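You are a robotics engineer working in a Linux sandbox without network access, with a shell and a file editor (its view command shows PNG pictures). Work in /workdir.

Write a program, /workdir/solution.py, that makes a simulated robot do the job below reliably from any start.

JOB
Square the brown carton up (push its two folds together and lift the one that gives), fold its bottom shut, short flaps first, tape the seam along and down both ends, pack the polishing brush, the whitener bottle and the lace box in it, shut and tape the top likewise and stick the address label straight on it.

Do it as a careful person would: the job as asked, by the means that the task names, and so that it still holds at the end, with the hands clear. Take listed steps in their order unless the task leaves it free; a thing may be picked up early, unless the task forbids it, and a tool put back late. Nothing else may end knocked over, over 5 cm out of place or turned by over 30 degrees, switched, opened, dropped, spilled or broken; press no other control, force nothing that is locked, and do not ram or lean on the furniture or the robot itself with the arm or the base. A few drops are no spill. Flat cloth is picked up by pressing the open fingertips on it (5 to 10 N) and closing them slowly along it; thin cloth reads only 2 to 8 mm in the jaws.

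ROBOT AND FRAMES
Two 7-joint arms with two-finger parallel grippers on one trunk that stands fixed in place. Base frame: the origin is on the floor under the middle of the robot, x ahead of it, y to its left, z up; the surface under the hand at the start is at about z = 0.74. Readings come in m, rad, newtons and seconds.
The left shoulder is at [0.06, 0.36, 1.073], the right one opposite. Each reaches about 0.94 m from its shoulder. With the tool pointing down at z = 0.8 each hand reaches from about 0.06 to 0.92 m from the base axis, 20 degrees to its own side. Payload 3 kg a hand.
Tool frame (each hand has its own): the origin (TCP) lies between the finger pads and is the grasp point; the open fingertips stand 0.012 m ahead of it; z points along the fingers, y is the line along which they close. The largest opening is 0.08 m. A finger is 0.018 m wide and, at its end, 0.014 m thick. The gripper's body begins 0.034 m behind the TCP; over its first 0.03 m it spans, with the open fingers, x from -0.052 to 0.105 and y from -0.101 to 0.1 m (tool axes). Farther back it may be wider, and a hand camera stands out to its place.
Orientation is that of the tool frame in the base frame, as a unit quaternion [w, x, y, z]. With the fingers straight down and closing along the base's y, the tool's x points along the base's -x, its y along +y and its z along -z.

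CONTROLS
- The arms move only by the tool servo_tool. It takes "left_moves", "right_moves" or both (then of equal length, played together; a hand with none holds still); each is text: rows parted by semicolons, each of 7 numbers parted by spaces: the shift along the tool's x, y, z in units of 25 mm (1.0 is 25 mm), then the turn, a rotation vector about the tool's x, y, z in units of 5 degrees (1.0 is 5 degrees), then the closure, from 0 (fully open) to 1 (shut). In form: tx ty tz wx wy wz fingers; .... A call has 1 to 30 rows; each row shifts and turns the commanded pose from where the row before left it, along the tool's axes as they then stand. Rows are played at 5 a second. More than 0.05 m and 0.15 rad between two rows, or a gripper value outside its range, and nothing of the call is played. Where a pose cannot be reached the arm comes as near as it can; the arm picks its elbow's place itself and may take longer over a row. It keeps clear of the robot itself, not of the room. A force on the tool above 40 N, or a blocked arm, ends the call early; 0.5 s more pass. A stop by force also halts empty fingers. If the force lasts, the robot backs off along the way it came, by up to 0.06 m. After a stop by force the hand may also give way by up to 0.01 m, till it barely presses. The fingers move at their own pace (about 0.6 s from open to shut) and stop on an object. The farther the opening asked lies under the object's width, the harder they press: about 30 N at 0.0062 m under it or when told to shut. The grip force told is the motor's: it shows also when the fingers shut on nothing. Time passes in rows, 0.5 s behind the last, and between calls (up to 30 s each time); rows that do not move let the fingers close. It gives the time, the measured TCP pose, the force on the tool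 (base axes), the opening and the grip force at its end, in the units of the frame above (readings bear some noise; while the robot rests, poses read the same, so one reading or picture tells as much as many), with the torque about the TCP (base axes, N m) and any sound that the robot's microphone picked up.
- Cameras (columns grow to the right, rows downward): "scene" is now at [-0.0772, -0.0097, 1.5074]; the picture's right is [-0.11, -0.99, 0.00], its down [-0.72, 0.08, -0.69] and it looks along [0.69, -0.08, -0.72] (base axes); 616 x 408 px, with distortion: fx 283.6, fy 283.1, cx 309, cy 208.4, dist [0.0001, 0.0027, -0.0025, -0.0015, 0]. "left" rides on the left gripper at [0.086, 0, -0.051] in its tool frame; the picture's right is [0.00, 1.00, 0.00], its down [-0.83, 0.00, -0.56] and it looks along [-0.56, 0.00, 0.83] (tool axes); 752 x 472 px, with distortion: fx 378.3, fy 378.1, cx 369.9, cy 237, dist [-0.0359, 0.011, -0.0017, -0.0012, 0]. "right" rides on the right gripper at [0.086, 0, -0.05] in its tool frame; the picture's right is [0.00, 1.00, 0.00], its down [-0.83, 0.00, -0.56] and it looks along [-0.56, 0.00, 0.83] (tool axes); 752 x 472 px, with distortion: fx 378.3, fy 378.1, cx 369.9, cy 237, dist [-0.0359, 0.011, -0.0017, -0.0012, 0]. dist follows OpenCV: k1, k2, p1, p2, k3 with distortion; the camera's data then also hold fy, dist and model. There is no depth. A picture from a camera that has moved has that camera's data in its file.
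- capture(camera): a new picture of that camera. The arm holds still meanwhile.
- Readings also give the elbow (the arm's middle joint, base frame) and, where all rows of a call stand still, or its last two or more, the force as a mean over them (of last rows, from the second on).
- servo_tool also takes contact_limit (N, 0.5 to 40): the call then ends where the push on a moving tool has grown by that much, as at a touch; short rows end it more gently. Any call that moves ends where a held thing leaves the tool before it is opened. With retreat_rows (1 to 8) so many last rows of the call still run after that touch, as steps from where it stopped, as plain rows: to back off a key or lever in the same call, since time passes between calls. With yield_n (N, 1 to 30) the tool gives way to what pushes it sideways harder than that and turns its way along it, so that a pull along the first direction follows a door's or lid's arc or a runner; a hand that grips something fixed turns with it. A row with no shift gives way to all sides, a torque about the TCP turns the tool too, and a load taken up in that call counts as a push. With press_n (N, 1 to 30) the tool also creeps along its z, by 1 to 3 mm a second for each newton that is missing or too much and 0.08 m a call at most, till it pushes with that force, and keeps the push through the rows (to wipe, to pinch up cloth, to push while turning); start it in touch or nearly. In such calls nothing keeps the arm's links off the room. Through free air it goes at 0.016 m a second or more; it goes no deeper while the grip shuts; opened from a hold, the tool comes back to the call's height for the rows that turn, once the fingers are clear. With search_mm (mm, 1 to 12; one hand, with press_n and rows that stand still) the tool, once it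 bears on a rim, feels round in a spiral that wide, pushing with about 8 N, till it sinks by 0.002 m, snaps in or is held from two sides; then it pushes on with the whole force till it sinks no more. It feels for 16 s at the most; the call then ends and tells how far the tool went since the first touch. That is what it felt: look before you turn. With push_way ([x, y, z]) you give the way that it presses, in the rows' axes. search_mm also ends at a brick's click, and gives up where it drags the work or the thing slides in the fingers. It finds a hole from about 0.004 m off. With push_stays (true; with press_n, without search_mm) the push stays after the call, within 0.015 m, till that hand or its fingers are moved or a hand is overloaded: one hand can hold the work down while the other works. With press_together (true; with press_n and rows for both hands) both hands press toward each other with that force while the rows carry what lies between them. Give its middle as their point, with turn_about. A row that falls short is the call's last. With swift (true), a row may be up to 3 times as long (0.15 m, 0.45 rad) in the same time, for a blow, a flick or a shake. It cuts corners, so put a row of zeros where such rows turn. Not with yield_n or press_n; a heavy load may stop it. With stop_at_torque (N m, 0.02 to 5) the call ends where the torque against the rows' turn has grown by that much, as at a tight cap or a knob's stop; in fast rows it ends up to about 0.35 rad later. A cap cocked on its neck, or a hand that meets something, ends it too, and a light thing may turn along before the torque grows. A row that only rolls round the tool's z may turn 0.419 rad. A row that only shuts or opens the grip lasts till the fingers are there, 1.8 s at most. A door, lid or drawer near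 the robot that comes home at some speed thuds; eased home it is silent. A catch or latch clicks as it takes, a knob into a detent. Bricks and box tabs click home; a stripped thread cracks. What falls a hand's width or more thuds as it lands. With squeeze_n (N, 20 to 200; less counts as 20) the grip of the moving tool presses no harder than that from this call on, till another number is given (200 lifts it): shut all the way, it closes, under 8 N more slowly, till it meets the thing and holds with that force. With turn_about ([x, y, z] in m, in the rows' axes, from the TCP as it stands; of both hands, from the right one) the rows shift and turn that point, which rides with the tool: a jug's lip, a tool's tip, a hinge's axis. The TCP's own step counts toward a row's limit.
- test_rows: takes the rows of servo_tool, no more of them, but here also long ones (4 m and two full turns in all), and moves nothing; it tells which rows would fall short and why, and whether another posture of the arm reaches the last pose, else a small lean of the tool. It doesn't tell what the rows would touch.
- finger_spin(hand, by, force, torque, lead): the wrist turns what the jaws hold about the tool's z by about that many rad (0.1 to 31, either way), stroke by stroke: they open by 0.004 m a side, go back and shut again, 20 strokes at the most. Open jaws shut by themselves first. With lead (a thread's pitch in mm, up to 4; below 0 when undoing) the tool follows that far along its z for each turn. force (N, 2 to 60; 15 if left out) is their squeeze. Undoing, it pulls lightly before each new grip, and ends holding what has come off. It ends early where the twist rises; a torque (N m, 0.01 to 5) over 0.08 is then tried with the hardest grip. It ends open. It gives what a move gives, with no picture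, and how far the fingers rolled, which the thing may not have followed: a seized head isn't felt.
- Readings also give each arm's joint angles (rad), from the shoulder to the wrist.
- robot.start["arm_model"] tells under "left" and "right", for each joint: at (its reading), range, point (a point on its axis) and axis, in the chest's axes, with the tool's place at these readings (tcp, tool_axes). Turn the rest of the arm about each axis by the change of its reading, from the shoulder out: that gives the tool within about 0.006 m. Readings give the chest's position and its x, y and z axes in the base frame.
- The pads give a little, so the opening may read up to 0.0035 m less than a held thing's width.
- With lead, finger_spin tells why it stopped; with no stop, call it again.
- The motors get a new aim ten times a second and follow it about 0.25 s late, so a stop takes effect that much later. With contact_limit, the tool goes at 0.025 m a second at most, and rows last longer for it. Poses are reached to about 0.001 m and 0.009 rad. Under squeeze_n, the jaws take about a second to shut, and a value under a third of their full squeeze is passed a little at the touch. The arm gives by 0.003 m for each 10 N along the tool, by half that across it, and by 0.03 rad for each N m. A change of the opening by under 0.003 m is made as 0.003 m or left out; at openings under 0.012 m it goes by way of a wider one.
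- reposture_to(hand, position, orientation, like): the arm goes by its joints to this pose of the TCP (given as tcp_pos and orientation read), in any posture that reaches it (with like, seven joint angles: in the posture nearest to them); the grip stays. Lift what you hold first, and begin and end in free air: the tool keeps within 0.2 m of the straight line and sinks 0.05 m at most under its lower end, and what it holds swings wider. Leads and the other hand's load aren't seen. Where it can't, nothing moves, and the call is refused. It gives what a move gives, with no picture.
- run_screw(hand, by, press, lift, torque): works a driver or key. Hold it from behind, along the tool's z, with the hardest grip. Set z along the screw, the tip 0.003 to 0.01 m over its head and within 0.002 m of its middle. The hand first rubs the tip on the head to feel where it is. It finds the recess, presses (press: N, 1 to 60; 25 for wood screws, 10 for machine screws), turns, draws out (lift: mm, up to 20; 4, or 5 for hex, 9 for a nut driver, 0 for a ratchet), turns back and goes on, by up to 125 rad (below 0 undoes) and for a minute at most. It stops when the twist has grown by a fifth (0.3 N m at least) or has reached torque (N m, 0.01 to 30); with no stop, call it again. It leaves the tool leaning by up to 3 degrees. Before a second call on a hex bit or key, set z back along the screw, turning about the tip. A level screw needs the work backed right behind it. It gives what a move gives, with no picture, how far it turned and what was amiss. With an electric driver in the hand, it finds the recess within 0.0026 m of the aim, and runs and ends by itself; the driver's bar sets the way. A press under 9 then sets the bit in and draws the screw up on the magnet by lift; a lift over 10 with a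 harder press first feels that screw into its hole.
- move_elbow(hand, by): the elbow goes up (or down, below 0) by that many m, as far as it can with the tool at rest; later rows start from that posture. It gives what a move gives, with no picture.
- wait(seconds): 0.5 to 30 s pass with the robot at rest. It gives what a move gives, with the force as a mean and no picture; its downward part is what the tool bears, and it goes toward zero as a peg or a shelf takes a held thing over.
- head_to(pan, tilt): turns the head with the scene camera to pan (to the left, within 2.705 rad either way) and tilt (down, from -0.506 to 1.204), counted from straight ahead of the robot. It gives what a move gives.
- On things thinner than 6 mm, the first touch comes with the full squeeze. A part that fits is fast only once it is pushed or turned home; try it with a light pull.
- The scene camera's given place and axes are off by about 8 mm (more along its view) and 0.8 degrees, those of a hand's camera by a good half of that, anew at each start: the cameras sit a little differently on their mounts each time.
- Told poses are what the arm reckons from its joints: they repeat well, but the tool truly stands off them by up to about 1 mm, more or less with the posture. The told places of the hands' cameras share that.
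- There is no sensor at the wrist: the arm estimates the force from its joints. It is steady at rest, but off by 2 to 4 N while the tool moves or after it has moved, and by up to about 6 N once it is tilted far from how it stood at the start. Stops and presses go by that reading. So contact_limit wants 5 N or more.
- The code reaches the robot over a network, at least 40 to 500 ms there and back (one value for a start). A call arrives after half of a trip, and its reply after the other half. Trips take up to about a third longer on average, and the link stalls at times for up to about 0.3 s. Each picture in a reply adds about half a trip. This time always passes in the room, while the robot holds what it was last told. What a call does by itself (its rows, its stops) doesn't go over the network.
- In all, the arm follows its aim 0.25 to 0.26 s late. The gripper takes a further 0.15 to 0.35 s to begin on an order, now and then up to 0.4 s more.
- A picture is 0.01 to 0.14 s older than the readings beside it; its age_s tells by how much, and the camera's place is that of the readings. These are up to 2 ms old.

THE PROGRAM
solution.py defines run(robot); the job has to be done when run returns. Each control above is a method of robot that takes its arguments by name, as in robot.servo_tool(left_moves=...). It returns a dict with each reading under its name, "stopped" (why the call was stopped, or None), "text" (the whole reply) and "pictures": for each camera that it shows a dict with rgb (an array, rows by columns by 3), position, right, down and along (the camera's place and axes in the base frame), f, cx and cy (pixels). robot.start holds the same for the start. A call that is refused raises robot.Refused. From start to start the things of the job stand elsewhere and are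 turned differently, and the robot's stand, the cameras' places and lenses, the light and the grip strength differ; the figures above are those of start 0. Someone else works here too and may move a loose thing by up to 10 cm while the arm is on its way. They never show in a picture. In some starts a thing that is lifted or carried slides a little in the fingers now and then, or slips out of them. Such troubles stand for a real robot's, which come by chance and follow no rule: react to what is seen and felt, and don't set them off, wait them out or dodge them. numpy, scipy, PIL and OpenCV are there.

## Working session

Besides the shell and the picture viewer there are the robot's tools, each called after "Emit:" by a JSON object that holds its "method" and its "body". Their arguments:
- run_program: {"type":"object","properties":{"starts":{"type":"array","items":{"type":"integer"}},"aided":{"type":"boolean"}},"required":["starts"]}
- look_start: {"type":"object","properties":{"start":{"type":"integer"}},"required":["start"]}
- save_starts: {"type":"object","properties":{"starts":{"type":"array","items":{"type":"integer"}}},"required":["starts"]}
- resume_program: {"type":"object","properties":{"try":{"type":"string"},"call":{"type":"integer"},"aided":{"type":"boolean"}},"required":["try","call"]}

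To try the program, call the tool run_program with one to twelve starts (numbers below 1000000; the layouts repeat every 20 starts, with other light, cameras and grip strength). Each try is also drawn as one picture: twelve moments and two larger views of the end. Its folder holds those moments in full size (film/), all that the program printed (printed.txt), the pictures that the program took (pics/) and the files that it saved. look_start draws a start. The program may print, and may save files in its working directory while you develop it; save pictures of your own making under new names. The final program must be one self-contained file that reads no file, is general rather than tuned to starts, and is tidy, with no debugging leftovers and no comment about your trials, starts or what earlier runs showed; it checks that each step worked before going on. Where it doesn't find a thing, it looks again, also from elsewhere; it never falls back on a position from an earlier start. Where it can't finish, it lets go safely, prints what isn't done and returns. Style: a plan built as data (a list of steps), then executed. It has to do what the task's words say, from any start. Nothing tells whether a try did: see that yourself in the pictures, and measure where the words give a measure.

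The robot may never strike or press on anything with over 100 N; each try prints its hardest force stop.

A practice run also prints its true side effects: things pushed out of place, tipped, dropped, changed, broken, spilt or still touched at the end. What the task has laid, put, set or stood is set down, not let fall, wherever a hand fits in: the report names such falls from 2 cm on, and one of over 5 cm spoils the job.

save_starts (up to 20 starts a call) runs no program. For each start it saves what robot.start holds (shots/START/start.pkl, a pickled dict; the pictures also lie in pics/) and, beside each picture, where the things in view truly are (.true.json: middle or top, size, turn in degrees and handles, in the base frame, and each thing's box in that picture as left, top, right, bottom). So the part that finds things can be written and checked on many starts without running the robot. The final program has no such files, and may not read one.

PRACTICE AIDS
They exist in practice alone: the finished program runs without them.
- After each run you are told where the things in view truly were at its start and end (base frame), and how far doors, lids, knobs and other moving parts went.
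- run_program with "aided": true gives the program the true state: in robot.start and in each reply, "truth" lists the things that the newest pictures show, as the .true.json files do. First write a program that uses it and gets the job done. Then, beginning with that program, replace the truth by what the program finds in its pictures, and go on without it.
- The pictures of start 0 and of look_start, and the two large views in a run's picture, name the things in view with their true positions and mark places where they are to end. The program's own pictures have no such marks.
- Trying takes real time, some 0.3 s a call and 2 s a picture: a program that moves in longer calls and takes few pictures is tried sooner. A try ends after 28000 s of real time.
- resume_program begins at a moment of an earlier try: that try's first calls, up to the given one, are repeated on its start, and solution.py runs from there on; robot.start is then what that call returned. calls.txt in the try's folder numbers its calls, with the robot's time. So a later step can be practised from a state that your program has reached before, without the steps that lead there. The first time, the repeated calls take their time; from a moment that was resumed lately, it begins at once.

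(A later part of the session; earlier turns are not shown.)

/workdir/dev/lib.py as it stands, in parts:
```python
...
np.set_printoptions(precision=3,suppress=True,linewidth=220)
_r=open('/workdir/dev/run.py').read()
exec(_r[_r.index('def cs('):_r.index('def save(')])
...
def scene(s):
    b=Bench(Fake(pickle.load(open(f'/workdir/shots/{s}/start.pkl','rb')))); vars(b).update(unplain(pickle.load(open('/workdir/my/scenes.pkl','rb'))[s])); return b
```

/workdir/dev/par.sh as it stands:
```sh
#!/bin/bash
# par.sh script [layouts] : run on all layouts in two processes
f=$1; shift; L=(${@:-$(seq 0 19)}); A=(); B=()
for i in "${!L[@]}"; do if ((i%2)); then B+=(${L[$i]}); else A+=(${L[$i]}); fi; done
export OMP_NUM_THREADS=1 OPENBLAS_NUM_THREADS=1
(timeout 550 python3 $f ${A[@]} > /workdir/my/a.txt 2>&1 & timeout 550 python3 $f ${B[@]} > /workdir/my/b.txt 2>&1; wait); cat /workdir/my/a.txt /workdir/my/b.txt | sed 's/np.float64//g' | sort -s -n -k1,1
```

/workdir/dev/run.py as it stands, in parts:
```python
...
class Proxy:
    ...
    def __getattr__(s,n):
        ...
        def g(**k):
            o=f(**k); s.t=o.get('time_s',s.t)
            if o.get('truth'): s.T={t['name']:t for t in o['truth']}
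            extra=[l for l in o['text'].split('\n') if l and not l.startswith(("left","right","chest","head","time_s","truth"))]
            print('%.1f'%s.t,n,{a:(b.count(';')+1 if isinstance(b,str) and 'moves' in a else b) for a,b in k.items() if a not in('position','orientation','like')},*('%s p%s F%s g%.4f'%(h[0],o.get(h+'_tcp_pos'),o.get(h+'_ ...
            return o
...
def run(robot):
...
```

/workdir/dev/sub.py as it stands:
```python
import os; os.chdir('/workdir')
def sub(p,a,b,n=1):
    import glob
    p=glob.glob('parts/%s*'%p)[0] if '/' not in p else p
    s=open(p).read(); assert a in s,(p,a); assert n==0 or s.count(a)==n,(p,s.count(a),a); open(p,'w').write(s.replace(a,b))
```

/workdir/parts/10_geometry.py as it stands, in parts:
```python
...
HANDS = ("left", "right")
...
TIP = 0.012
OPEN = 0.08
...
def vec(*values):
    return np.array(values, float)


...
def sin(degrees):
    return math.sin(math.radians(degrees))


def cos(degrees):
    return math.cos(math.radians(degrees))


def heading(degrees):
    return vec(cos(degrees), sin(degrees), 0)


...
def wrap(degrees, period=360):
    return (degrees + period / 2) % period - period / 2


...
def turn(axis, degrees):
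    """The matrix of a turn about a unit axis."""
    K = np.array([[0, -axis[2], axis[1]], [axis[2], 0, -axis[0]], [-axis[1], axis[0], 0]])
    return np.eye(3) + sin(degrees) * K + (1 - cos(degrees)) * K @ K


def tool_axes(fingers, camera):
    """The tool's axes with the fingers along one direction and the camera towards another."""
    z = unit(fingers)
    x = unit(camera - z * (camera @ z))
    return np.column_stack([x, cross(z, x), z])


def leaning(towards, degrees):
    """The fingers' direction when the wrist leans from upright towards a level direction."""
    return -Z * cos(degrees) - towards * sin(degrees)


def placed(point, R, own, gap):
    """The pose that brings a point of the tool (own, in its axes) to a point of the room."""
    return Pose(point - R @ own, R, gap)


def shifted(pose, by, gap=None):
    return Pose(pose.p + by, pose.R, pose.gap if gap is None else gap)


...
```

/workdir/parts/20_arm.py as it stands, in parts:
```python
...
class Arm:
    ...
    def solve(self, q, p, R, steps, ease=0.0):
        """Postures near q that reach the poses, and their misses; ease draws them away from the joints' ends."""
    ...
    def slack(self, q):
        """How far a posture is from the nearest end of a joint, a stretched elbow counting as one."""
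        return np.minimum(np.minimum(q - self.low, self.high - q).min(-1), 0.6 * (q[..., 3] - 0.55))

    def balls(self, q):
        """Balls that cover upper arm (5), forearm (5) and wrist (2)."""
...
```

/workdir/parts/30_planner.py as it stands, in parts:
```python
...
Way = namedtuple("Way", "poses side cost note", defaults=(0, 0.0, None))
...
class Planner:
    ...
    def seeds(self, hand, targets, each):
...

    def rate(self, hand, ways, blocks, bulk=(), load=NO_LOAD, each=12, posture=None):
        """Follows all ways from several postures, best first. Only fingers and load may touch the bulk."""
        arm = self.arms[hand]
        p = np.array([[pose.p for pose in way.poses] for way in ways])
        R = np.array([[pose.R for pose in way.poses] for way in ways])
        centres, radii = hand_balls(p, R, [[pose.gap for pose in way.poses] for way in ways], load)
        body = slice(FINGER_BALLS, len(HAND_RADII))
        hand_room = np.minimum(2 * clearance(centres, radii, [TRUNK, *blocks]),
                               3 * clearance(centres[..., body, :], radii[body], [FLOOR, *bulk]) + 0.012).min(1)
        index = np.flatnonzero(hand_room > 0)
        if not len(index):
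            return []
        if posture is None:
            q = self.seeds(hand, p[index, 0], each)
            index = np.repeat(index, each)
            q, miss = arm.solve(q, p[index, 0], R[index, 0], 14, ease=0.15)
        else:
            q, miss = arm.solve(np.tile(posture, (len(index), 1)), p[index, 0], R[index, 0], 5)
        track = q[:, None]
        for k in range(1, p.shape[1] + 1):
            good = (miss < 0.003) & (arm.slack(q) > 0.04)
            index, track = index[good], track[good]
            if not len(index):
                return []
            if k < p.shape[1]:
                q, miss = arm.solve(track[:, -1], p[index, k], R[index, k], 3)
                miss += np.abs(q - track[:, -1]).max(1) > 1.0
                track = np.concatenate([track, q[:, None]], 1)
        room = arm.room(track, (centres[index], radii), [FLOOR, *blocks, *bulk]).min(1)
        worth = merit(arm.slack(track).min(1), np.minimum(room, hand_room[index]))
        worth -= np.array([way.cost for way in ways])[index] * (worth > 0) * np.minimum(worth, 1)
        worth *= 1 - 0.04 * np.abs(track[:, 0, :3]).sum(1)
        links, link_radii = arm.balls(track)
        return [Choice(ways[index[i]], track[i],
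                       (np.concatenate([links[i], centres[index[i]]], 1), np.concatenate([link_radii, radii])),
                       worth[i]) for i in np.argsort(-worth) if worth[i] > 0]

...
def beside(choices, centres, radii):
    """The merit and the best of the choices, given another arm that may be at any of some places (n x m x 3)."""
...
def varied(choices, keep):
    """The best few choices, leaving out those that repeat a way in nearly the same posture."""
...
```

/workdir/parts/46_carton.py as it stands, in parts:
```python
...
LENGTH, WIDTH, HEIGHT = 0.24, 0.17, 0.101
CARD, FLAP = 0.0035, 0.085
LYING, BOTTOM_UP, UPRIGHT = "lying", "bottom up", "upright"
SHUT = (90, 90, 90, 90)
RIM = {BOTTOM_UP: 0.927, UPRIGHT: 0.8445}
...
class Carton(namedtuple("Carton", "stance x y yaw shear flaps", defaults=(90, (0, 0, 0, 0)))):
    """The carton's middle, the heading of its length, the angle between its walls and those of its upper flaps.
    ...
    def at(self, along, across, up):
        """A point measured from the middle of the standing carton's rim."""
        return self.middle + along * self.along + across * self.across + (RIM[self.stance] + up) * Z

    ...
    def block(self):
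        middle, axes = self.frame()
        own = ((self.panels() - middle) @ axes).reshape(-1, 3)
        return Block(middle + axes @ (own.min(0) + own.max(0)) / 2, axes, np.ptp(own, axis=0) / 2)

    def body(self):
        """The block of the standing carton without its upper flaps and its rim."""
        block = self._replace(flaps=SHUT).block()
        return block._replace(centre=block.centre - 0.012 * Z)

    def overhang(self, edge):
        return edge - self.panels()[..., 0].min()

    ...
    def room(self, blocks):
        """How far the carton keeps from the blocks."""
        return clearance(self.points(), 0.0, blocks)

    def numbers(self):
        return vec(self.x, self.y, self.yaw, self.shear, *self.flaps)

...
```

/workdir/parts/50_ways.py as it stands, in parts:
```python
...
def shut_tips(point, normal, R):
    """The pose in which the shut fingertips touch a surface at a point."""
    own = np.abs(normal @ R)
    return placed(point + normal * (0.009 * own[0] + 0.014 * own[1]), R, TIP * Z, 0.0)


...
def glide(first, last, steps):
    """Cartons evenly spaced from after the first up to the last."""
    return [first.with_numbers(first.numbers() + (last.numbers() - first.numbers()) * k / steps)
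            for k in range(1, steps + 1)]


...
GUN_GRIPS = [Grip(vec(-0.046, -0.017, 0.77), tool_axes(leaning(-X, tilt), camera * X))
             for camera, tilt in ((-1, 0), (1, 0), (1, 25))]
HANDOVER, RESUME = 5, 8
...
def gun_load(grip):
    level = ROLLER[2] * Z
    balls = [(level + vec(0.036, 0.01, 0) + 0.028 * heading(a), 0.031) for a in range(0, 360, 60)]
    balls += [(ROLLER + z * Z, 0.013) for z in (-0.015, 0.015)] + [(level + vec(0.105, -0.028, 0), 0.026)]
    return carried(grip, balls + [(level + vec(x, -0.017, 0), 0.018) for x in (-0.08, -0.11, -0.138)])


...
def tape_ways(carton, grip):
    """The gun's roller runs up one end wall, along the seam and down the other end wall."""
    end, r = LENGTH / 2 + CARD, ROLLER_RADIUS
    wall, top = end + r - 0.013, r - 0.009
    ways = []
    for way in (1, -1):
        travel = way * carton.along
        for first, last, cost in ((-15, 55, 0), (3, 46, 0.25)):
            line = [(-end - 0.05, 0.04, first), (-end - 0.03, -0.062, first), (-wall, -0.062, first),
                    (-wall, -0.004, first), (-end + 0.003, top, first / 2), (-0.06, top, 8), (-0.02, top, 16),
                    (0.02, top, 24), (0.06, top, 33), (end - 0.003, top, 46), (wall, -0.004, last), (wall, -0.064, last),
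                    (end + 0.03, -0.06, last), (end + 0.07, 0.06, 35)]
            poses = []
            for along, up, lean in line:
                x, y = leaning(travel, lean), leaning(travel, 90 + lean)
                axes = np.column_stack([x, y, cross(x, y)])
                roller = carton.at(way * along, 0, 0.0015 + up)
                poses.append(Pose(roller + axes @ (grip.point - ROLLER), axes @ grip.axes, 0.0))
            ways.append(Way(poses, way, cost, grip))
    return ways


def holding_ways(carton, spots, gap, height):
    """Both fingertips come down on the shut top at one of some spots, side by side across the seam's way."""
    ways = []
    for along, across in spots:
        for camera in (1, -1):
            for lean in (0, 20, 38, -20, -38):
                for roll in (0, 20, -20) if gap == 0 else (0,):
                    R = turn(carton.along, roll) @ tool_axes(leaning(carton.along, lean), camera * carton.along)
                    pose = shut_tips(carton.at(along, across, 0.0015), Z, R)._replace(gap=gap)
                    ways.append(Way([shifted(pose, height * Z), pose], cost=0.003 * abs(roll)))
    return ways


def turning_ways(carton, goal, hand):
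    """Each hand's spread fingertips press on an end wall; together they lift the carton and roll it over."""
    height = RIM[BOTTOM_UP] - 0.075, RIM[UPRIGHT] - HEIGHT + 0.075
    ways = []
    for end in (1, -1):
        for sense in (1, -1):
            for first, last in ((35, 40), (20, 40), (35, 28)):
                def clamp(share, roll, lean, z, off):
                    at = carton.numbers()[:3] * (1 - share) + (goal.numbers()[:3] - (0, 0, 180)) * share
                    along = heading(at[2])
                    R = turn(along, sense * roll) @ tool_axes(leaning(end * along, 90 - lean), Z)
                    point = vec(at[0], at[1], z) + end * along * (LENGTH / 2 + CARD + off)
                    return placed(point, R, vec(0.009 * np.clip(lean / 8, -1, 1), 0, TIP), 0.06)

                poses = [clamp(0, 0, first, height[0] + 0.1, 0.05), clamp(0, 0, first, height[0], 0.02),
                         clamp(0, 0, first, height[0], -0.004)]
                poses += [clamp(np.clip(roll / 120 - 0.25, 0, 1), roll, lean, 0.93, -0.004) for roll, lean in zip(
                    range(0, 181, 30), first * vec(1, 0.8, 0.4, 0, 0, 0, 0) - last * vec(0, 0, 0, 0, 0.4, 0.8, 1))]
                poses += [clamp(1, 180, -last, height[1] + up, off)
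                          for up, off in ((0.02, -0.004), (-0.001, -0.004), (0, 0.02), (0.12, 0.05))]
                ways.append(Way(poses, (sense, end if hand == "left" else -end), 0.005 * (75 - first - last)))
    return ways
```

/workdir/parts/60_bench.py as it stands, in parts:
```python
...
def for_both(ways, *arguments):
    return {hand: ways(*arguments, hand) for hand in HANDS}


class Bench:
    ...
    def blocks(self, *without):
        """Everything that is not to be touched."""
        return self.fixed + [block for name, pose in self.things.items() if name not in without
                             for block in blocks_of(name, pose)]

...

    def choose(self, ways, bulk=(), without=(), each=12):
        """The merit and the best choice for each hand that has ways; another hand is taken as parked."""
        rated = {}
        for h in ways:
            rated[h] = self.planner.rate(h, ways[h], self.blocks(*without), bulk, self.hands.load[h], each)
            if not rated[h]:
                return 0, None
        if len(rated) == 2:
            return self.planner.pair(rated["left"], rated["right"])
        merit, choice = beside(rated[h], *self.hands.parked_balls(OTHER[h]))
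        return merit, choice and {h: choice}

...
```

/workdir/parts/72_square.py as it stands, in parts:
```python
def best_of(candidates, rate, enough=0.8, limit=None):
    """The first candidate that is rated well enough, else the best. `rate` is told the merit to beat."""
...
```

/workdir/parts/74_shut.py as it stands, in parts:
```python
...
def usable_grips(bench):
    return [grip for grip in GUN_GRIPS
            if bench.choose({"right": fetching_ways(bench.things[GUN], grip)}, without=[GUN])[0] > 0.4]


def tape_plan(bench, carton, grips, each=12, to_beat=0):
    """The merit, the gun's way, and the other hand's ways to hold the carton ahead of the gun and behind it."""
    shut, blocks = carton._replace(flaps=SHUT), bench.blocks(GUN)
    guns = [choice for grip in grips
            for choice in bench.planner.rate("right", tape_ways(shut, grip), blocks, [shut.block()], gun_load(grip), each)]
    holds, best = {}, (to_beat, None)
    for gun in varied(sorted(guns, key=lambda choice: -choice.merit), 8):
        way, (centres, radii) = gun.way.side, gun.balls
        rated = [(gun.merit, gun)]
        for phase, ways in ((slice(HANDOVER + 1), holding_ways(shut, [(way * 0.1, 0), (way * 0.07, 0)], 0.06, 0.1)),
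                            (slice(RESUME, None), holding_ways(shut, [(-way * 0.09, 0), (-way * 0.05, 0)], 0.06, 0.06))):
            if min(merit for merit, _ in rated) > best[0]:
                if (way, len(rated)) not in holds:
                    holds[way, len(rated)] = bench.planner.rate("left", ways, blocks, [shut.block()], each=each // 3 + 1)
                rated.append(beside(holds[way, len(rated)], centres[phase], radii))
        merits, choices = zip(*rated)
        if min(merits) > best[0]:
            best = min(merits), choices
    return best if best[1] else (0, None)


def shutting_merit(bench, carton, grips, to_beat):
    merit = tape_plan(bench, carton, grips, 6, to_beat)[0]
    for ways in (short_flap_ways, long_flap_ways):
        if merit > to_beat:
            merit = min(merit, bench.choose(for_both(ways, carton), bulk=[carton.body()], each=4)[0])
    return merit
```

```bash
cd /workdir && cat > dev/f6.py <<'E'
exec(open('/workdir/dev/lib.py').read())
def dg(m): return str(min(9,int(10*m))) if m>0 else '.'
for s in map(int,sys.argv[1:]):
    b=scene(s); t0=time.time(); G=GUN_GRIPS
    print(s,'edge %.2f'%b.edge,'  travel 0..340/20: gun no leaflet | gun | with holders')
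    for st in (BOTTOM_UP,):
      for x in (0.13,0.22):
        for y in (-0.1,-0.2,-0.3,-0.4):
            o=['','','']
            for yaw in range(0,360,20):
                c=Carton(st,b.edge+x,y,yaw,90,SHUT)
                for k,B in enumerate((b.fixed[:3],b.fixed)):
                    o[k]+=dg(max([ch.merit for g in G for ch in b.planner.rate('right',tape_ways(c,g)[:2],B,[c.block()],gun_load(g),16)],default=0))
                o[2]+=dg(tape_plan(b,c,G,16)[0]) if o[1][-1]!='.' else '.'
            print(s,'%.2f %.1f'%(x,y),*o,sep='  ',flush=True)
E
dev/par.sh dev/f6.py 2 5 11 19
```

```text
2 edge 0.24   travel 0..340/20: gun no leaflet | gun | with holders
2  0.13 -0.1  8...........999998  80..........999999  8...........40....
2  0.13 -0.2  9...........999999  9...........999989  ............7.....
2  0.13 -0.3  ...........9999999  ...........99993.9  ...........1......
2  0.13 -0.4  ..........9999999.  ..........999999..  ..................
2  0.22 -0.1  ..8...8....9976...  ..8..5.....2966...  ..2........38.....
2  0.22 -0.2  99...64....9999943  .8...54....8998...  ............3.....
2  0.22 -0.3  92.........9999999  .0.........9993...  ..................
2  0.22 -0.4  2.........99999999  ..........99899...  ..................
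5 edge 0.29   travel 0..340/20: gun no leaflet | gun | with holders
5  0.13 -0.1  .31...7....499963.  .41..17....499872.  ..4........47.....
5  0.13 -0.2  95....1....6999999  92....1....6999999  ...........11.....
5  0.13 -0.3  3..........9999999  3..........9999999  ...........1......
5  0.13 -0.4  ..........99999996  ..........99999996  ..................
5  0.22 -0.1  ..223.9...29......  ..223.....29......  ..9.......22......
5  0.22 -0.2  .7..09....79851...  .7...85...79850...  .7........79......
5  0.22 -0.3  84...82...99993...  94...8...199993...  ..................
5  0.22 -0.4  9........899942..5  9....2...899952..5  ..................
11 edge 0.39   travel 0..340/20: gun no leaflet | gun | with holders
11  0.13 -0.1  ...23.....27......  ...24.....37......  ..........36......
11  0.13 -0.2  .50.......895.....  .50.......8941....  .83.......85......
11  0.13 -0.3  65........9998....  64........9998....  ..................
11  0.13 -0.4  8........89982...2  9........89881...1  ..................
11  0.22 -0.1  ...69...73........  ...6999.63........  ..................
11  0.22 -0.2  ..27.1..23........  ..28.9...3........  ..................
11  0.22 -0.3  ..57.....8........  ..57.....8........  ..................
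11  0.22 -0.4  .65.....14........  .35.....15........  ..................
19 edge 0.48   travel 0..340/20: gun no leaflet | gun | with holders
19  0.13 -0.1  ...49...54........  ...49...53........  ..................
19  0.13 -0.2  ...9.....4........  ...9.....4........  ..................
19  0.13 -0.3  ..68.....8........  ..58.....9........  ..................
19  0.13 -0.4  .75.....12........  .76.....12........  ..................
19  0.22 -0.1  ....98..9.........  ....98..9.........  ..................
19  0.22 -0.2  ...5...29.........  ...5...28.........  ..................
19  0.22 -0.3  ...9..096.........  ...9...91.........  ..................
19  0.22 -0.4  ..6....8..........  ..6....7..........  ..................
```

```bash
cd /workdir && python3 - <<'E'
exec(open('/workdir/dev/sub.py').read())
s=open('parts/50_ways.py').read()
old=s[s.index('def holding_ways('):s.index('def turning_ways(')]
sub('50',old,'''def holding_ways(carton, way, along):
    """Both fingertips come down on the shut top, one on either side of the seam."""
    ways = []
    for yaw, lean, camera in itertools.product((0, 25, -25, 48, -48), (0, 25, 45), (1, -1)):
        towards = turn(Z, yaw) @ carton.along * way * np.sign(along)
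        R = tool_axes(leaning(towards, lean), camera * towards)
        gap = min(OPEN, 0.07 / cos(yaw) - 0.014)
        spot = carton.at(way * (along - np.sign(along) * gap / 2 * abs(sin(yaw))), 0, 0.0015)
        pose = placed(spot, R, vec(-camera * 0.009 * bool(lean), 0, TIP), gap)
        ways.append(Way([shifted(pose, 0.09 * Z), pose], cost=0.002 * abs(yaw)))
    return ways


''')
sub('74','''        for phase, ways in ((slice(HANDOVER + 1), holding_ways(shut, [(way * 0.1, 0), (way * 0.07, 0)], 0.06, 0.1)),
                            (slice(RESUME, None), holding_ways(shut, [(-way * 0.09, 0), (-way * 0.05, 0)], 0.06, 0.06))):
            if min(merit for merit, _ in rated) > best[0]:
                if (way, len(rated)) not in holds:
                    holds[way, len(rated)] = bench.planner.rate("left", ways, blocks, [shut.block()], each=each // 3 + 1)
                rated.append(beside(holds[way, len(rated)], centres[phase], radii))
''','''        for phase, along in ((slice(HANDOVER + 1), 0.1), (slice(RESUME, None), -0.1)):
            if min(merit for merit, _ in rated) > best[0]:
                if (way, along) not in holds:
                    holds[way, along] = bench.planner.rate("left", holding_ways(shut, way, along), blocks, [shut.block()],
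                                                           each=each // 3 + 1)
                rated.append(beside(holds[way, along], centres[phase], radii))
''')
E
cat > dev/f6.py <<'E'
exec(open('/workdir/dev/lib.py').read())
def dg(m): return str(min(9,int(10*m))) if m>0 else '.'
for s in map(int,sys.argv[1:]):
    b=scene(s); t0=time.time(); G=GUN_GRIPS; B=b.fixed
    print(s,'edge %.2f'%b.edge,'  travel 0..340/20: gun | A alone | A | B alone | B | all')
    for st in (BOTTOM_UP,):
      for x in (0.13,0.22):
        for y in (-0.05,-0.15,-0.25,-0.35):
            o=['']*6
            for yaw in range(0,360,20):
                c=Carton(st,b.edge+x,y,yaw,90,SHUT)
                guns=varied(sorted([ch for g in G for ch in b.planner.rate('right',tape_ways(c,g)[:2],B,[c.block()],gun_load(g),16)],key=lambda c:-c.merit),8)
                if not guns:
                    o=[k+' ' for k in o]; continue
                A,Bh=(b.planner.rate('left',holding_ways(c,1,a),B,[c.block()],each=5) for a in (.1,-.1))
                M=np.array([(g.merit,A[0].merit if A else 0,beside(A,g.balls[0][:HANDOVER+1],g.balls[1])[0],Bh[0].merit if Bh else 0,beside(Bh,g.balls[0][RESUME:],g.balls[1])[0]) for g in guns])
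                o=[k+dg(m) for k,m in zip(o,[*M.max(0),M.min(1).max()])]
            print(s,'%.2f %.2f'%(x,y),*o,sep='|',flush=True)
E
dev/par.sh dev/f6.py 2 5 11 19
```

```text
2 edge 0.24   travel 0..340/20: gun | A alone | A | B alone | B | all
2|0.13 -0.05|            999961|            999999|            98....|            999999|            999999|            95....
2|0.13 -0.15|631         999999|999         999999|999         9.....|999         999999|.9.         999999|.3.         9.....
2|0.13 -0.25|3          7999749|9          9999999|9          1......|9          9999999|.          9999999|.          1......
2|0.13 -0.35|           9999  2|           0...  .|           ....  .|           9999  9|           9999  9|           ....  .
2|0.22 -0.05|   2  84   57     |   9  99   99     |   9  99   99     |   9  99   99     |   .  .9   99     |   .  .4   57     
2|0.22 -0.15| 83  5     5996   | 99  9     9999   | 99  9     99..   | 99  9     9999   | ..  .     9999   | ..  .     44..   
2|0.22 -0.25| 7   4     9996   | 9   9     995.   | 9   9     91..   | 9   .     9999   | .   .     9999   | .   .     51..   
2|0.22 -0.35|     1    99999   |     9    97...   |     9    97...   |     .    99999   |     .    99999   |     .    90...   
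5 edge 0.29   travel 0..340/20: gun | A alone | A | B alone | B | all
5|0.13 -0.05|  20  6    69763  |  99  9    99999  |  99  9    97...  |  99  9    99999  |  ..  .    99999  |  ..  .    67...  
5|0.13 -0.15|852        1999996|999        9999999|999        99.....|999        9999999|4..        9999999|4..        19.....
5|0.13 -0.25|93         9999999|99         9998689|49         98.....|99         9999999|9.         9999999|4.         68.....
5|0.13 -0.35|          79999999|          99......|          93......|          99999999|          99999999|          73......
5|0.22 -0.05|   55  2  16      |   99  9  99      |   99  9  99      |   99  9  99      |   ..  9  99      |   ..  2  16      
5|0.22 -0.15|  5 1 8   493     |  9 9 9   999     |  9 9 9   99.     |  9 9 9   999     |  . . .   999     |  . . .   49.     
5|0.22 -0.25|19   9    9985    |29   9    999.    |.4   9    99..    |99   .    9999    |..   .    9999    |..   .    99..    
5|0.22 -0.35|9    5   399873  2|.    9   999...  .|.    9   991...  .|9    .   .79999  9|.    .   .79999  .|.    .   .71...  .
11 edge 0.39   travel 0..340/20: gun | A alone | A | B alone | B | all
11|0.13 -0.05|   56 99  32      |   99 99  99      |   99 99  99      |   99 99  99      |   .. ..  99      |   .. ..  32      
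11|0.13 -0.15|  5 2 0   59      |  9 9 9   99      |  9 9 9   98      |  9 9 9   99      |  . . .   99      |  . . .   58      
11|0.13 -0.25| 9        9982    | 9        999.    | 3        9...    | 9        9999    | .        9999    | .        9...    
11|0.13 -0.35|9        499880   |.        999...   |.        99....   |9        .49999   |.        .4999.   |.        .4....   
11|0.22 -0.05|    9   75        |    9   99        |    9   99        |    9   99        |    .   .9        |    .   .5        
11|0.22 -0.15|   948  22        |   999  99        |   999  99        |   99.  ..        |   ...  ..        |   ...  ..        
11|0.22 -0.25|  67     5        |  99     9        |  69     9        |  96     .        |  ..     .        |  ..     .        
11|0.22 -0.35| 343     9        | .49     9        | .49     9        | 9..     .        | ...     .        | ...     .        
19 edge 0.48   travel 0..340/20: gun | A alone | A | B alone | B | all
19|0.13 -0.05|    9   76        |    9   99        |    9   99        |    9   99        |    .   .9        |    .   .6        
19|0.13 -0.15|   94 0 23        |   99 9 99        |   99 9 99        |   99 . ..        |   .. . ..        |   .. . ..        
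19|0.13 -0.25|  78   0 5        |  99   9 9        |  39   9 9        |  94   . .        |  ..   . .        |  ..   . .        
19|0.13 -0.35|  53     7        |  .9     9        |  .9     9        |  ..     .        |  ..     .        |  ..     .        
19|0.22 -0.05|    139 9         |    999 9         |    999 9         |    9.. .         |    ... .         |    ... .         
19|0.22 -0.15|    31  9         |    99  9         |    99  9         |    ..  .         |    ..  .         |    ..  .         
19|0.22 -0.25|   9   77         |   9   99         |   6   99         |   .   ..         |   .   ..         |   .   ..         
19|0.22 -0.35|   5   8          |   .   9          |   .   9          |   .   .          |   .   .          |   .   .          
```

```bash
cd /workdir && python3 - <<'E'
exec(open('/workdir/dev/sub.py').read())
s=open('parts/50_ways.py').read()
old=s[s.index('def holding_ways('):]
sub('50',old,'''def holding_ways(carton, way):
    """Both fingertips press the long flaps down at the seam's far end, one on either side of it."""
    ways = []
    for yaw, lean, camera in itertools.product((0, 25, -25, 48, -48), (0, 25, 45), (1, -1)):
        towards = way * heading(carton.yaw + yaw)
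        gap = min(OPEN, 0.07 / cos(yaw) - 0.014)
        pose = placed(carton.at(way * (0.1 - gap / 2 * abs(sin(yaw))), 0, 0.0015),
                      tool_axes(leaning(towards, lean), camera * towards), vec(-camera * 0.009 * bool(lean), 0, TIP), gap)
        ways.append(Way([shifted(pose, 0.09 * Z), pose], cost=0.002 * abs(yaw)))
    return ways


def steadying_ways(carton, way):
    """The shut fingers press on the top beside the part of the seam that is taped already."""
    ways = []
    for along, across, azimuth in itertools.product((-0.1, -0.04), (-0.06, 0.06), range(0, 360, 45)):
        for lean in (20, 45):
            R = tool_axes(leaning(heading(azimuth), lean), -heading(azimuth))
            pose = shut_tips(carton.at(way * along, across, 0.0015), Z, R)
            ways.append(Way([shifted(pose, 0.05 * Z), pose]))
    return ways


def turning_ways(carton, place, hand):
    """The hands' spread fingertips press on opposite walls, lift the carton, roll it over and set it on a place."""
    ways = []
    for wall, sense, (first, last) in itertools.product(range(4), (1, -1), ((35, 40), (20, 40), (35, 28))):
        def clamp(share, roll, lean, z, off):
            x, y, yaw = (carton.numbers() * (1 - share) + place.numbers() * share)[:3]
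            out = heading(yaw + 90 * wall)
            R = turn(heading(yaw + 90 * (wall % 2)), sense * roll) @ tool_axes(leaning(out, 90 - lean), Z)
            point = vec(x, y, z) + out * ((WIDTH if wall % 2 else LENGTH) / 2 + CARD + off)
            return placed(point, R, vec(0.009 * np.clip(lean / 8, -1, 1), 0, TIP), 0.06)

        before, after = RIM[BOTTOM_UP] - 0.075, RIM[UPRIGHT] - HEIGHT + 0.075
        poses = [clamp(0, 0, first, before + up, off) for up, off in ((0.08, 0.04), (0, 0.02), (0, -0.004))]
        poses += [clamp(np.clip(roll / 120 - 0.25, 0, 1), roll, lean, 0.95, -0.004) for roll, lean in zip(
            range(0, 181, 30), first * vec(1, 0.8, 0.4, 0, 0, 0, 0) - last * vec(0, 0, 0, 0, 0.4, 0.8, 1))]
        poses += [clamp(1, 180, -last, after + up, off)
                  for up, off in ((0.02, -0.004), (-0.001, -0.004), (0, 0.02), (0.12, 0.06))]
        ways.append(Way(poses, (sense, wall if hand == "left" else (wall + 2) % 4), 0.005 * (75 - first - last)))
    return ways
''')
sub('50','''        for first, last, cost in ((-15, 55, 0), (3, 46, 0.25)):''','''        for first, last, cost in ((-10, 51, 0), (3, 46, 0.1)):''')
sub('74','''        for phase, along in ((slice(HANDOVER + 1), 0.1), (slice(RESUME, None), -0.1)):
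            if min(merit for merit, _ in rated) > best[0]:
                if (way, along) not in holds:
                    holds[way, along] = bench.planner.rate("left", holding_ways(shut, way, along), blocks, [shut.block()],
                                                           each=each // 3 + 1)
                rated.append(beside(holds[way, along], centres[phase], radii))
''','''        for phase, ways in ((slice(HANDOVER + 1), holding_ways), (slice(RESUME, None), steadying_ways)):
            if min(merit for merit, _ in rated) > best[0]:
                if (way, ways) not in holds:
                    holds[way, ways] = bench.planner.rate("left", ways(shut, way), blocks, [shut.block()], each=each // 4 + 1)
                rated.append(beside(holds[way, ways], centres[phase], radii))
''')
s=open('parts/74_shut.py').read()
sub('74',s[s.index('def shutting_merit'):],'''def shutting_merit(bench, carton, grips, to_beat=0):
    merit = tape_plan(bench, carton, grips, 12, to_beat)[0]
    for ways in (short_flap_ways, long_flap_ways):
        if merit > to_beat:
            merit = min(merit, bench.choose(for_both(ways, carton), bulk=[carton.body()], each=4)[0])
    return merit


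def work_places(bench):
    """Free places for the standing carton, those first that mostly suit both arms: ahead and aslant."""
    places = [bench.carton._replace(x=bench.edge + x, y=y, yaw=bench.carton.yaw + wrap(yaw - bench.carton.yaw, 180))
              for x in np.arange(0.11, 0.32, 0.025) for y in np.arange(-0.4, 0.05, 0.03) for yaw in range(0, 180, 10)]
    places.sort(key=lambda c: math.hypot(c.x - 0.42, c.y + 0.17) + 0.004 * abs(wrap(c.yaw - 35, 180)))
    return (c for c in places if c.overhang(bench.edge) < 0.01 and c.room(bench.blocks()) > 0.02)


def carrying_path(carton, place):
    """The cartons and heights along which the standing carton is lifted over to a place."""
    steps = 2 + round(math.dist(carton[1:3], place[1:3]) / 0.06 + abs(place.yaw - carton.yaw) / 20)
    return [carton, carton, *glide(carton, place, steps), place], [0] + [0.008] * (steps + 1) + [0]


def carrying_merit(bench, place):
    path, lifts = carrying_path(bench.carton, place)
    if min(c.room(bench.blocks()) for c in path[2:]) < 0.008:
        return 0
    return bench.choose(for_both(pinching_ways, path, lifts), bulk=[bench.carton.body()], each=6)[0]


def find_work_place(bench, merit_of):
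    def rate(place, to_beat):
        merit = merit_of(place, to_beat)
        return min(merit, 2 * carrying_merit(bench, place)) if merit > to_beat else 0

    return best_of(work_places(bench), rate, 0.85, limit=400)
''')
sub('dev/run.py',"g%.4f'%(h[0],o.get(h+'_tcp_pos'),o.get(h+'_contact_force'),o.get(h+'_finger_gap',0))","g%.1f/%.0f'%(h[0],o.get(h+'_tcp_pos'),o.get(h+'_contact_force'),1000*o.get(h+'_finger_gap',0),o.get(h+'_grasp_force',0))")
E
cat > dev/f7.py <<'E'
exec(open('/workdir/dev/lib.py').read())
for s in map(int,sys.argv[1:]):
    b=scene(s); G=usable_grips(b)
    for st in (BOTTOM_UP,UPRIGHT):
        t0=time.time(); b.carton=Carton(st,b.edge+0.2,-0.25,-90); n=[0]
        def mo(p,tb): n[0]+=1; return shutting_merit(b,p,G,tb)
        m,c=best_of(work_places(b),mo,0.85,250)
        if not c: print(s,st,'none'); continue
        ch=tape_plan(b,c,G,24)[1]
        tu=b.choose(for_both(turning_ways,c,c),each=8) if st==BOTTOM_UP else (0,None)
        print(s,st[:2],'e%.2f'%b.edge,'n',n,'m %.2f'%m,'x %.2f y %.2f yaw %.0f'%(c.x-b.edge,c.y,c.yaw),ch and ('trav %.0f'%((c.yaw+90-90*ch[0].way.side)%360),ch[0].way.cost,[g is ch[0].way.note for g in GUN_GRIPS].index(True)),'carry %.2f'%carrying_merit(b,c),'turn %.2f'%tu[0],tu[1] and tu[1]['left'].way.side,'t %.0f'%(time.time()-t0),flush=True)
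E
dev/par.sh dev/f7.py
```

```text
0 bo e0.38 n [250] m 0.46 x 0.21 y -0.22 yaw -110 None carry 1.26 turn 0.00 None t 25
0 up e0.38 n [250] m 0.77 x 0.16 y -0.19 yaw -150 ('trav 210', 0.1, 0) carry 1.23 turn 0.00 None t 17
1 bo e0.29 n [37] m 0.86 x 0.21 y -0.13 yaw -150 ('trav 210', 0.1, 0) carry 1.23 turn 0.00 None t 8
1 up e0.29 n [4] m 1.03 x 0.16 y -0.19 yaw -140 ('trav 220', 0.1, 0) carry 0.28 turn 0.00 None t 2
2 bo e0.24 n [47] m 0.91 x 0.28 y -0.16 yaw -140 ('trav 220', 0.1, 2) carry 1.28 turn 0.00 None t 8
2 up e0.24 n [22] m 0.99 x 0.21 y -0.19 yaw -130 ('trav 230', 0.1, 2) carry 0.53 turn 0.00 None t 3
3 bo e0.24 n [250] m 0.80 x 0.16 y -0.22 yaw -180 ('trav 0', 0.1, 0) carry 0.00 turn 0.00 None t 23
3 up e0.24 n [11] m 0.88 x 0.18 y -0.22 yaw -160 ('trav 20', 0.1, 0) carry 0.00 turn 0.00 None t 1
4 bo e0.24 n [157] m 0.85 x 0.26 y -0.07 yaw -140 ('trav 220', 0.1, 2) carry 1.28 turn 0.00 None t 24
4 up e0.24 n [4] m 0.96 x 0.18 y -0.19 yaw -140 ('trav 220', 0.1, 0) carry 0.00 turn 0.00 None t 1
5 bo e0.29 n [19] m 0.98 x 0.24 y -0.25 yaw -140 ('trav 220', 0.1, 0) carry 0.79 turn 0.00 None t 5
5 up e0.29 n [1] m 0.96 x 0.16 y -0.25 yaw -150 ('trav 210', 0.1, 0) carry 0.00 turn 0.00 None t 1
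6 bo e0.38 n [1] m 1.07 x 0.16 y -0.16 yaw -150 ('trav 210', 0.1, 0) carry 1.25 turn 0.00 None t 1
6 up e0.38 n [68] m 1.01 x 0.13 y -0.31 yaw -130 ('trav 230', 0.1, 2) carry 0.79 turn 0.00 None t 7
7 bo e0.29 n [60] m 0.98 x 0.21 y -0.19 yaw -130 ('trav 230', 0.1, 1) carry 1.26 turn 0.00 None t 13
7 up e0.29 n [4] m 0.94 x 0.16 y -0.19 yaw -140 ('trav 220', 0.1, 0) carry 0.26 turn 0.00 None t 1
8 bo e0.24 n [122] m 0.87 x 0.24 y -0.28 yaw -130 ('trav 230', 0.1, 2) carry 1.13 turn 0.00 None t 18
8 up e0.24 n [6] m 1.09 x 0.21 y -0.22 yaw -140 ('trav 220', 0.1, 0) carry 0.24 turn 0.00 None t 1
9 bo e0.24 n [63] m 1.06 x 0.26 y -0.19 yaw -130 ('trav 230', 0.1, 2) carry 1.27 turn 0.00 None t 10
9 up e0.24 n [34] m 0.87 x 0.18 y -0.22 yaw -130 ('trav 230', 0.1, 2) carry 0.00 turn 0.00 None t 3
10 bo e0.24 n [40] m 1.01 x 0.28 y -0.16 yaw -140 ('trav 220', 0.1, 2) carry 1.27 turn 0.00 None t 8
10 up e0.24 n [9] m 0.90 x 0.21 y -0.22 yaw -140 ('trav 220', 0.1, 0) carry 0.00 turn 0.00 None t 2
11 bo e0.39 n [1] m 0.97 x 0.16 y -0.16 yaw -150 ('trav 210', 0.1, 0) carry 1.23 turn 0.00 None t 1
11 up e0.39 n [250] m 0.72 x 0.16 y -0.19 yaw -150 ('trav 210', 0.1, 1) carry 1.23 turn 0.00 None t 19
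12 bo e0.24 n [120] m 1.01 x 0.16 y -0.13 yaw -180 ('trav 0', 0.1, 0) carry 0.30 turn 1.03 (1, 3) t 16
12 up e0.24 n [151] m 1.05 x 0.14 y -0.13 yaw -180 ('trav 0', 0.1, 0) carry 0.00 turn 0.00 None t 11
13 bo e0.24 n [68] m 1.06 x 0.28 y -0.19 yaw -140 ('trav 220', 0.1, 2) carry 1.27 turn 0.00 None t 13
13 up e0.24 n [12] m 0.89 x 0.21 y -0.19 yaw -140 ('trav 220', 0.1, 0) carry 0.26 turn 0.00 None t 2
14 bo e0.39 n [250] m 0.14 x 0.18 y -0.22 yaw -110 ('trav 70', 0.1, 0) carry 1.29 turn 0.00 None t 27
14 up e0.39 n [250] m 0.65 x 0.21 y -0.22 yaw -110 ('trav 70', 0.1, 0) carry 1.29 turn 0.00 None t 19
15 bo e0.29 n [37] m 0.97 x 0.24 y -0.16 yaw -150 ('trav 210', 0.1, 0) carry 1.27 turn 0.00 None t 9
15 up e0.29 n [3] m 1.12 x 0.16 y -0.19 yaw -140 ('trav 220', 0, 0) carry 0.34 turn 0.00 None t 1
16 bo e0.24 n [140] m 0.98 x 0.24 y -0.10 yaw -130 ('trav 230', 0.1, 2) carry 1.25 turn 0.00 None t 20
16 up e0.24 n [32] m 1.00 x 0.18 y -0.19 yaw -130 ('trav 230', 0.1, 2) carry 0.42 turn 0.00 None t 3
17 bo e0.29 n [53] m 0.88 x 0.24 y -0.16 yaw -150 ('trav 210', 0.1, 0) carry 1.22 turn 0.00 None t 13
17 up e0.29 n [2] m 0.89 x 0.16 y -0.16 yaw -140 ('trav 220', 0.1, 0) carry 0.45 turn 0.00 None t 1
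18 bo e0.24 n [122] m 0.86 x 0.24 y -0.10 yaw -130 ('trav 230', 0.1, 2) carry 1.26 turn 0.00 None t 14
18 up e0.24 n [88] m 0.85 x 0.16 y -0.16 yaw -120 ('trav 240', 0.1, 2) carry 0.18 turn 0.00 None t 5
19 bo e0.48 n [250] m 0.15 x 0.13 y -0.28 yaw -10 ('trav 170', 0.1, 1) carry 0.00 turn 1.03 (-1, 1) t 21
19 up e0.48 n [250] m 0.31 x 0.13 y -0.19 yaw -110 ('trav 70', 0.1, 0) carry 0.54 turn 0.00 None t 17
```

```bash
cd /workdir && python3 - <<'E'
exec(open('/workdir/dev/sub.py').read())
s=open('parts/50_ways.py').read()
old=s[s.index('def steadying_ways('):s.index('def turning_ways(')]
sub('50',old,'''def steadying_ways(carton, way):
    """The shut fingers press on the top, behind the gun or beside its track."""
    ways = []
    for along, across in ((-0.1, 0.06), (-0.1, -0.06), (-0.04, 0.06), (0.03, -0.072), (0.105, -0.072)):
        for azimuth, (lean, camera) in itertools.product(range(0, 360, 45), ((20, 0), (20, 90), (45, 180))):
            R = tool_axes(leaning(heading(azimuth), lean), heading(azimuth + camera))
            pose = shut_tips(carton.at(way * along, way * across, 0.0015), Z, R)
            ways.append(Way([shifted(pose, 0.05 * Z), pose],note=(along,across,azimuth,lean,camera)))
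    return ways


''')
E
cat > dev/f6.py <<'E'
exec(open('/workdir/dev/lib.py').read())
def dg(m): return str(min(9,int(10*m))) if m>0 else '.'
for s in map(int,sys.argv[1:]):
    b=scene(s); t0=time.time(); G=GUN_GRIPS; B=b.fixed
    print(s,'edge %.2f'%b.edge,'  travel 40..250/10: gun | A | B | all')
    for st in (BOTTOM_UP,):
      for x in (0.11,0.16,0.22):
        for y in (0.05,-0.05,-0.15,-0.25,-0.35):
            o=['']*4; N=[]
            for yaw in range(40,251,10):
                c=Carton(st,b.edge+x,y,yaw,90,SHUT)
                guns=varied(sorted([ch for g in G for ch in b.planner.rate('right',tape_ways(c,g)[1:2],B,[c.block()],gun_load(g),40)],key=lambda c:-c.merit),8)
                if not guns:
                    o=[k+' ' for k in o]; continue
                A,Bh=(b.planner.rate('left',f(c,1),B,[c.block()],each=4) for f in (holding_ways,steadying_ways))
                M=np.array([(g.merit,beside(A,g.balls[0][:HANDOVER+1],g.balls[1])[0],beside(Bh,g.balls[0][RESUME:],g.balls[1])[0]) for g in guns])
                o=[k+dg(m) for k,m in zip(o,[*M.max(0),M.min(1).max()])]
                if M.min(1).max()>0.5 and yaw<170: g=guns[M.min(1).argmax()]; N.append((yaw,beside(Bh,g.balls[0][RESUME:],g.balls[1])[1].way.note))
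            print(s,'%.2f %5.2f'%(x,y),*o,N[:2],sep='|',flush=True)
E
dev/par.sh dev/f6.py 14 19
```

```text
14 edge 0.39   travel 40..250/10: gun | A | B | all
14|0.11  0.05|    9992   9 19337    |    9999   9 99999    |    777.   9 99999    |    477.   9 19337    |[(90, (0.03, -0.072, 315, 20, 0)), (100, (-0.1, 0.06, 0, 20, 0))]
14|0.11 -0.05| 25457  593      99   | 99999  999      99   | ...32  669      99   | ...32  563      99   |[(120, (0.03, -0.072, 0, 20, 0)), (130, (0.03, -0.072, 0, 20, 0))]
14|0.11 -0.15|6       99      399974|9       99      9997..|.       56      999999|.       56      3997..|[(120, (0.03, -0.072, 0, 20, 0)), (130, (-0.1, -0.06, 45, 20, 0))]
14|0.11 -0.25|               2999999|               99971..|               9999999|               29971..|[]
14|0.11 -0.35|              29999999|              99991...|              99999999|              29991...|[]
14|0.16  0.05|    596999   8894     |    999999   9999     |    867.16   9999     |    566.16   8894     |[(80, (0.03, -0.072, 0, 20, 0)), (90, (-0.1, 0.06, 0, 20, 0))]
14|0.16 -0.05|  6997  991 05 181    |  9999  999 99 999    |  .1..  .69 99 999    |  .1..  .61 05 181    |[(130, (0.03, -0.072, 0, 20, 0))]
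14|0.16 -0.15|74356  992     199    |99999  999     999    |.....  356     999    |.....  352     199    |[(120, (0.105, -0.072, 0, 45, 180))]
14|0.16 -0.25|  03   19      9995   |  99   99      999.   |  ..   34      9999   |  ..   14      999.   |[]
14|0.16 -0.35|  1           99983   |  9           9990.   |  1           99999   |  1           9990.   |[]
14|0.22  0.05|     9989   399       |     9999   999       |     42..   999       |     42..   399       |[]
14|0.22 -0.05|   899 99   8875      |   999 99   9999      |   ... ..   9999      |   ... ..   8875      |[(160, (-0.1, -0.06, 90, 45, 180))]
14|0.22 -0.15| 599899    22 29      | 999999    99 99      | ...0..    99 99      | ...0..    22 29      |[]
14|0.22 -0.25|8785  4    0  68      |6999  9    9  99      |....  .    6  99      |....  .    0  68      |[]
14|0.22 -0.35|574   2      59       |369   9      99       |...   .      66       |...   .      56       |[]
19 edge 0.48   travel 40..250/10: gun | A | B | all
19|0.11  0.05|     9369  9 99       |     9999  9 99       |     42..  9 99       |     42..  9 99       |[(150, (-0.1, -0.06, 45, 20, 0))]
19|0.11 -0.05|   995      3548      |   999      9999      |   ...      9999      |   ...      3548      |[]
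19|0.11 -0.15| 9995      02 182     | 9999      99 999     | ..31      89 999     | ..31      02 182     |[]
19|0.11 -0.25|5575          492     |9999          999     |....          999     |....          492     |[]
19|0.11 -0.35|353          396      |669          999      |.4.          669      |.0.          366      |[]
19|0.16  0.05|     4499   49        |     9999   99        |     ....   99        |     ....   49        |[]
19|0.16 -0.05|    93      996       |    99      999       |    ..      999       |    ..      996       |[(160, (-0.1, -0.06, 90, 20, 0))]
19|0.16 -0.15|  994      7658       |  999      9999       |  ...      7999       |  ...      7658       |[(150, (-0.1, -0.06, 90, 45, 180)), (160, (-0.1, -0.06, 90, 45, 180))]
19|0.16 -0.25|2995      34146       |6999      99999       |....      36667       |....      34146       |[]
19|0.16 -0.35|995      23 29        |.46      99 99        |...      .2 66        |...      .2 26        |[]
19|0.22  0.05|       9999 7         |       9999 9         |       ...4 9         |       ...4 7         |[(160, (-0.1, -0.06, 90, 45, 180))]
19|0.22 -0.05|    22999 949         |    99999 999         |    ..... 266         |    ..... 246         |[(160, (0.03, -0.072, 90, 20, 0))]
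19|0.22 -0.15|   94499   99         |   99999   99         |   .....   56         |   .....   56         |[(150, (0.03, -0.072, 90, 45, 180)), (160, (0.03, -0.072, 90, 20, 0))]
19|0.22 -0.25|  96  00  998         |  69  99  999         |  ..  ..  266         |  ..  ..  266         |[(150, (0.105, -0.072, 45, 20, 0)), (160, (0.03, -0.072, 90, 20, 0))]
19|0.22 -0.35| 97      794          | ..      999          | ..      .04          | ..      .04          |[]
```

```bash
cd /workdir && python3 - <<'E'
exec(open('/workdir/dev/sub.py').read())
sub('50',',note=(along,across,azimuth,lean,camera)','')
s=open('parts/30_planner.py').read()
old=s[s.index('        if posture is None:'):s.index('        room = arm.room(track')]
sub('30',old,'''        middle = p.shape[1] // 2
        q = self.seeds(hand, p[index, middle], each)
        index = np.repeat(index, each)
        q, miss = arm.solve(q, p[index, middle], R[index, middle], 14, ease=0.15)
        track = q[:, None]
        for k in (*range(middle - 1, -1, -1), *range(middle + 1, p.shape[1]), None):
            good = (miss < 0.003) & (arm.slack(q) > 0.04)
            index, track = index[good], track[good]
            if not len(index):
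                return []
            if k is not None:
                neighbour = track[:, 0 if k < middle else -1]
                q, miss = arm.solve(neighbour, p[index, k], R[index, k], 3)
                miss += np.abs(q - neighbour).max(1) > 1.0
                track = np.concatenate([q[:, None], track] if k < middle else [track, q[:, None]], 1)
''')
sub('30',', each=12, posture=None):',', each=12):')
E
cat > dev/f8.py <<'E'
exec(open('/workdir/dev/lib.py').read())
def dg(m): return str(min(9,int(10*m))) if m>0 else '.'
for s in map(int,sys.argv[1:]):
    b=scene(s); t0=time.time()
    print(s,'edge %.2f'%b.edge,'  yaw -180..-15/15: ends | sides   for y=-0.1,-0.2,-0.3')
    for x in (0.11,0.17,0.23):
        O=[]
        for y in (-0.1,-0.2,-0.3):
            o=['']*2
            for yaw in range(-180,0,15):
                c=Carton(BOTTOM_UP,b.edge+x,y,yaw,90,SHUT)
                W=for_both(turning_ways,c,c)
                for k in (0,1): o[k]+=dg(b.choose({h:[w for w in W[h] if w.side[1]%2==k] for h in HANDS},each=6)[0]) if c.room(b.blocks())>0.02 else ' '
            O.append('|'.join(o))
        print(s,'%.2f'%x,*O,sep='   ',flush=True)
E
dev/par.sh dev/f8.py 2 5 9 14 19 12
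```

```text
2 edge 0.24   yaw -180..-15/15: ends | sides   for y=-0.1,-0.2,-0.3
2   0.11   ..          |2.                         |               .....4......|...........2
2   0.17               |                 .         |  .            .....92.....|2..........9
2   0.23               |                .....  ..  | 9....  ..     ....799.....|91........79
5 edge 0.29   yaw -180..-15/15: ends | sides   for y=-0.1,-0.2,-0.3
5   0.11               |               .          .|.          .   ............|9...........
5   0.17               |               .         ..|.         ..   ............|.1........6.
5   0.23               |               .           |.              ....9.......|..........9.
9 edge 0.24   yaw -180..-15/15: ends | sides   for y=-0.1,-0.2,-0.3
9   0.11               |               ... ...  1..|... ...  ...   ............|8..........3
9   0.17               |               ....  ..  ..|....  ..  .3   ....1.......|...........9
9   0.23               |               ......9.....|9...........   ....4.......|..........7.
12 edge 0.24   yaw -180..-15/15: ends | sides   for y=-0.1,-0.2,-0.3
12   0.11               |               ............|............   .....56.....|9...........
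12   0.17               |               ............|5...........   .....9......|9..........9
12   0.23               |               . ...7... ..|. ....... .3       8...    |    ....    
14 edge 0.39   yaw -180..-15/15: ends | sides   for y=-0.1,-0.2,-0.3
14   0.11               |               ...   .   ..|...   .   ..   ....9..0....|93........99
14   0.17               |               ...   ..  ..|...   ..  ..   ....09......|99.........9
14   0.23               |               ..... ......|..... ......   .....69.....|99.........8
19 edge 0.48   yaw -180..-15/15: ends | sides   for y=-0.1,-0.2,-0.3
19   0.11               |               ... 79......|... ......8.   .....939....|99.........9
19   0.17               |               .... 49.. ..|.... .... .9   .....3.7....|99..........
19   0.23               |               ......4.....|9...........   ......9.....|7...........
```

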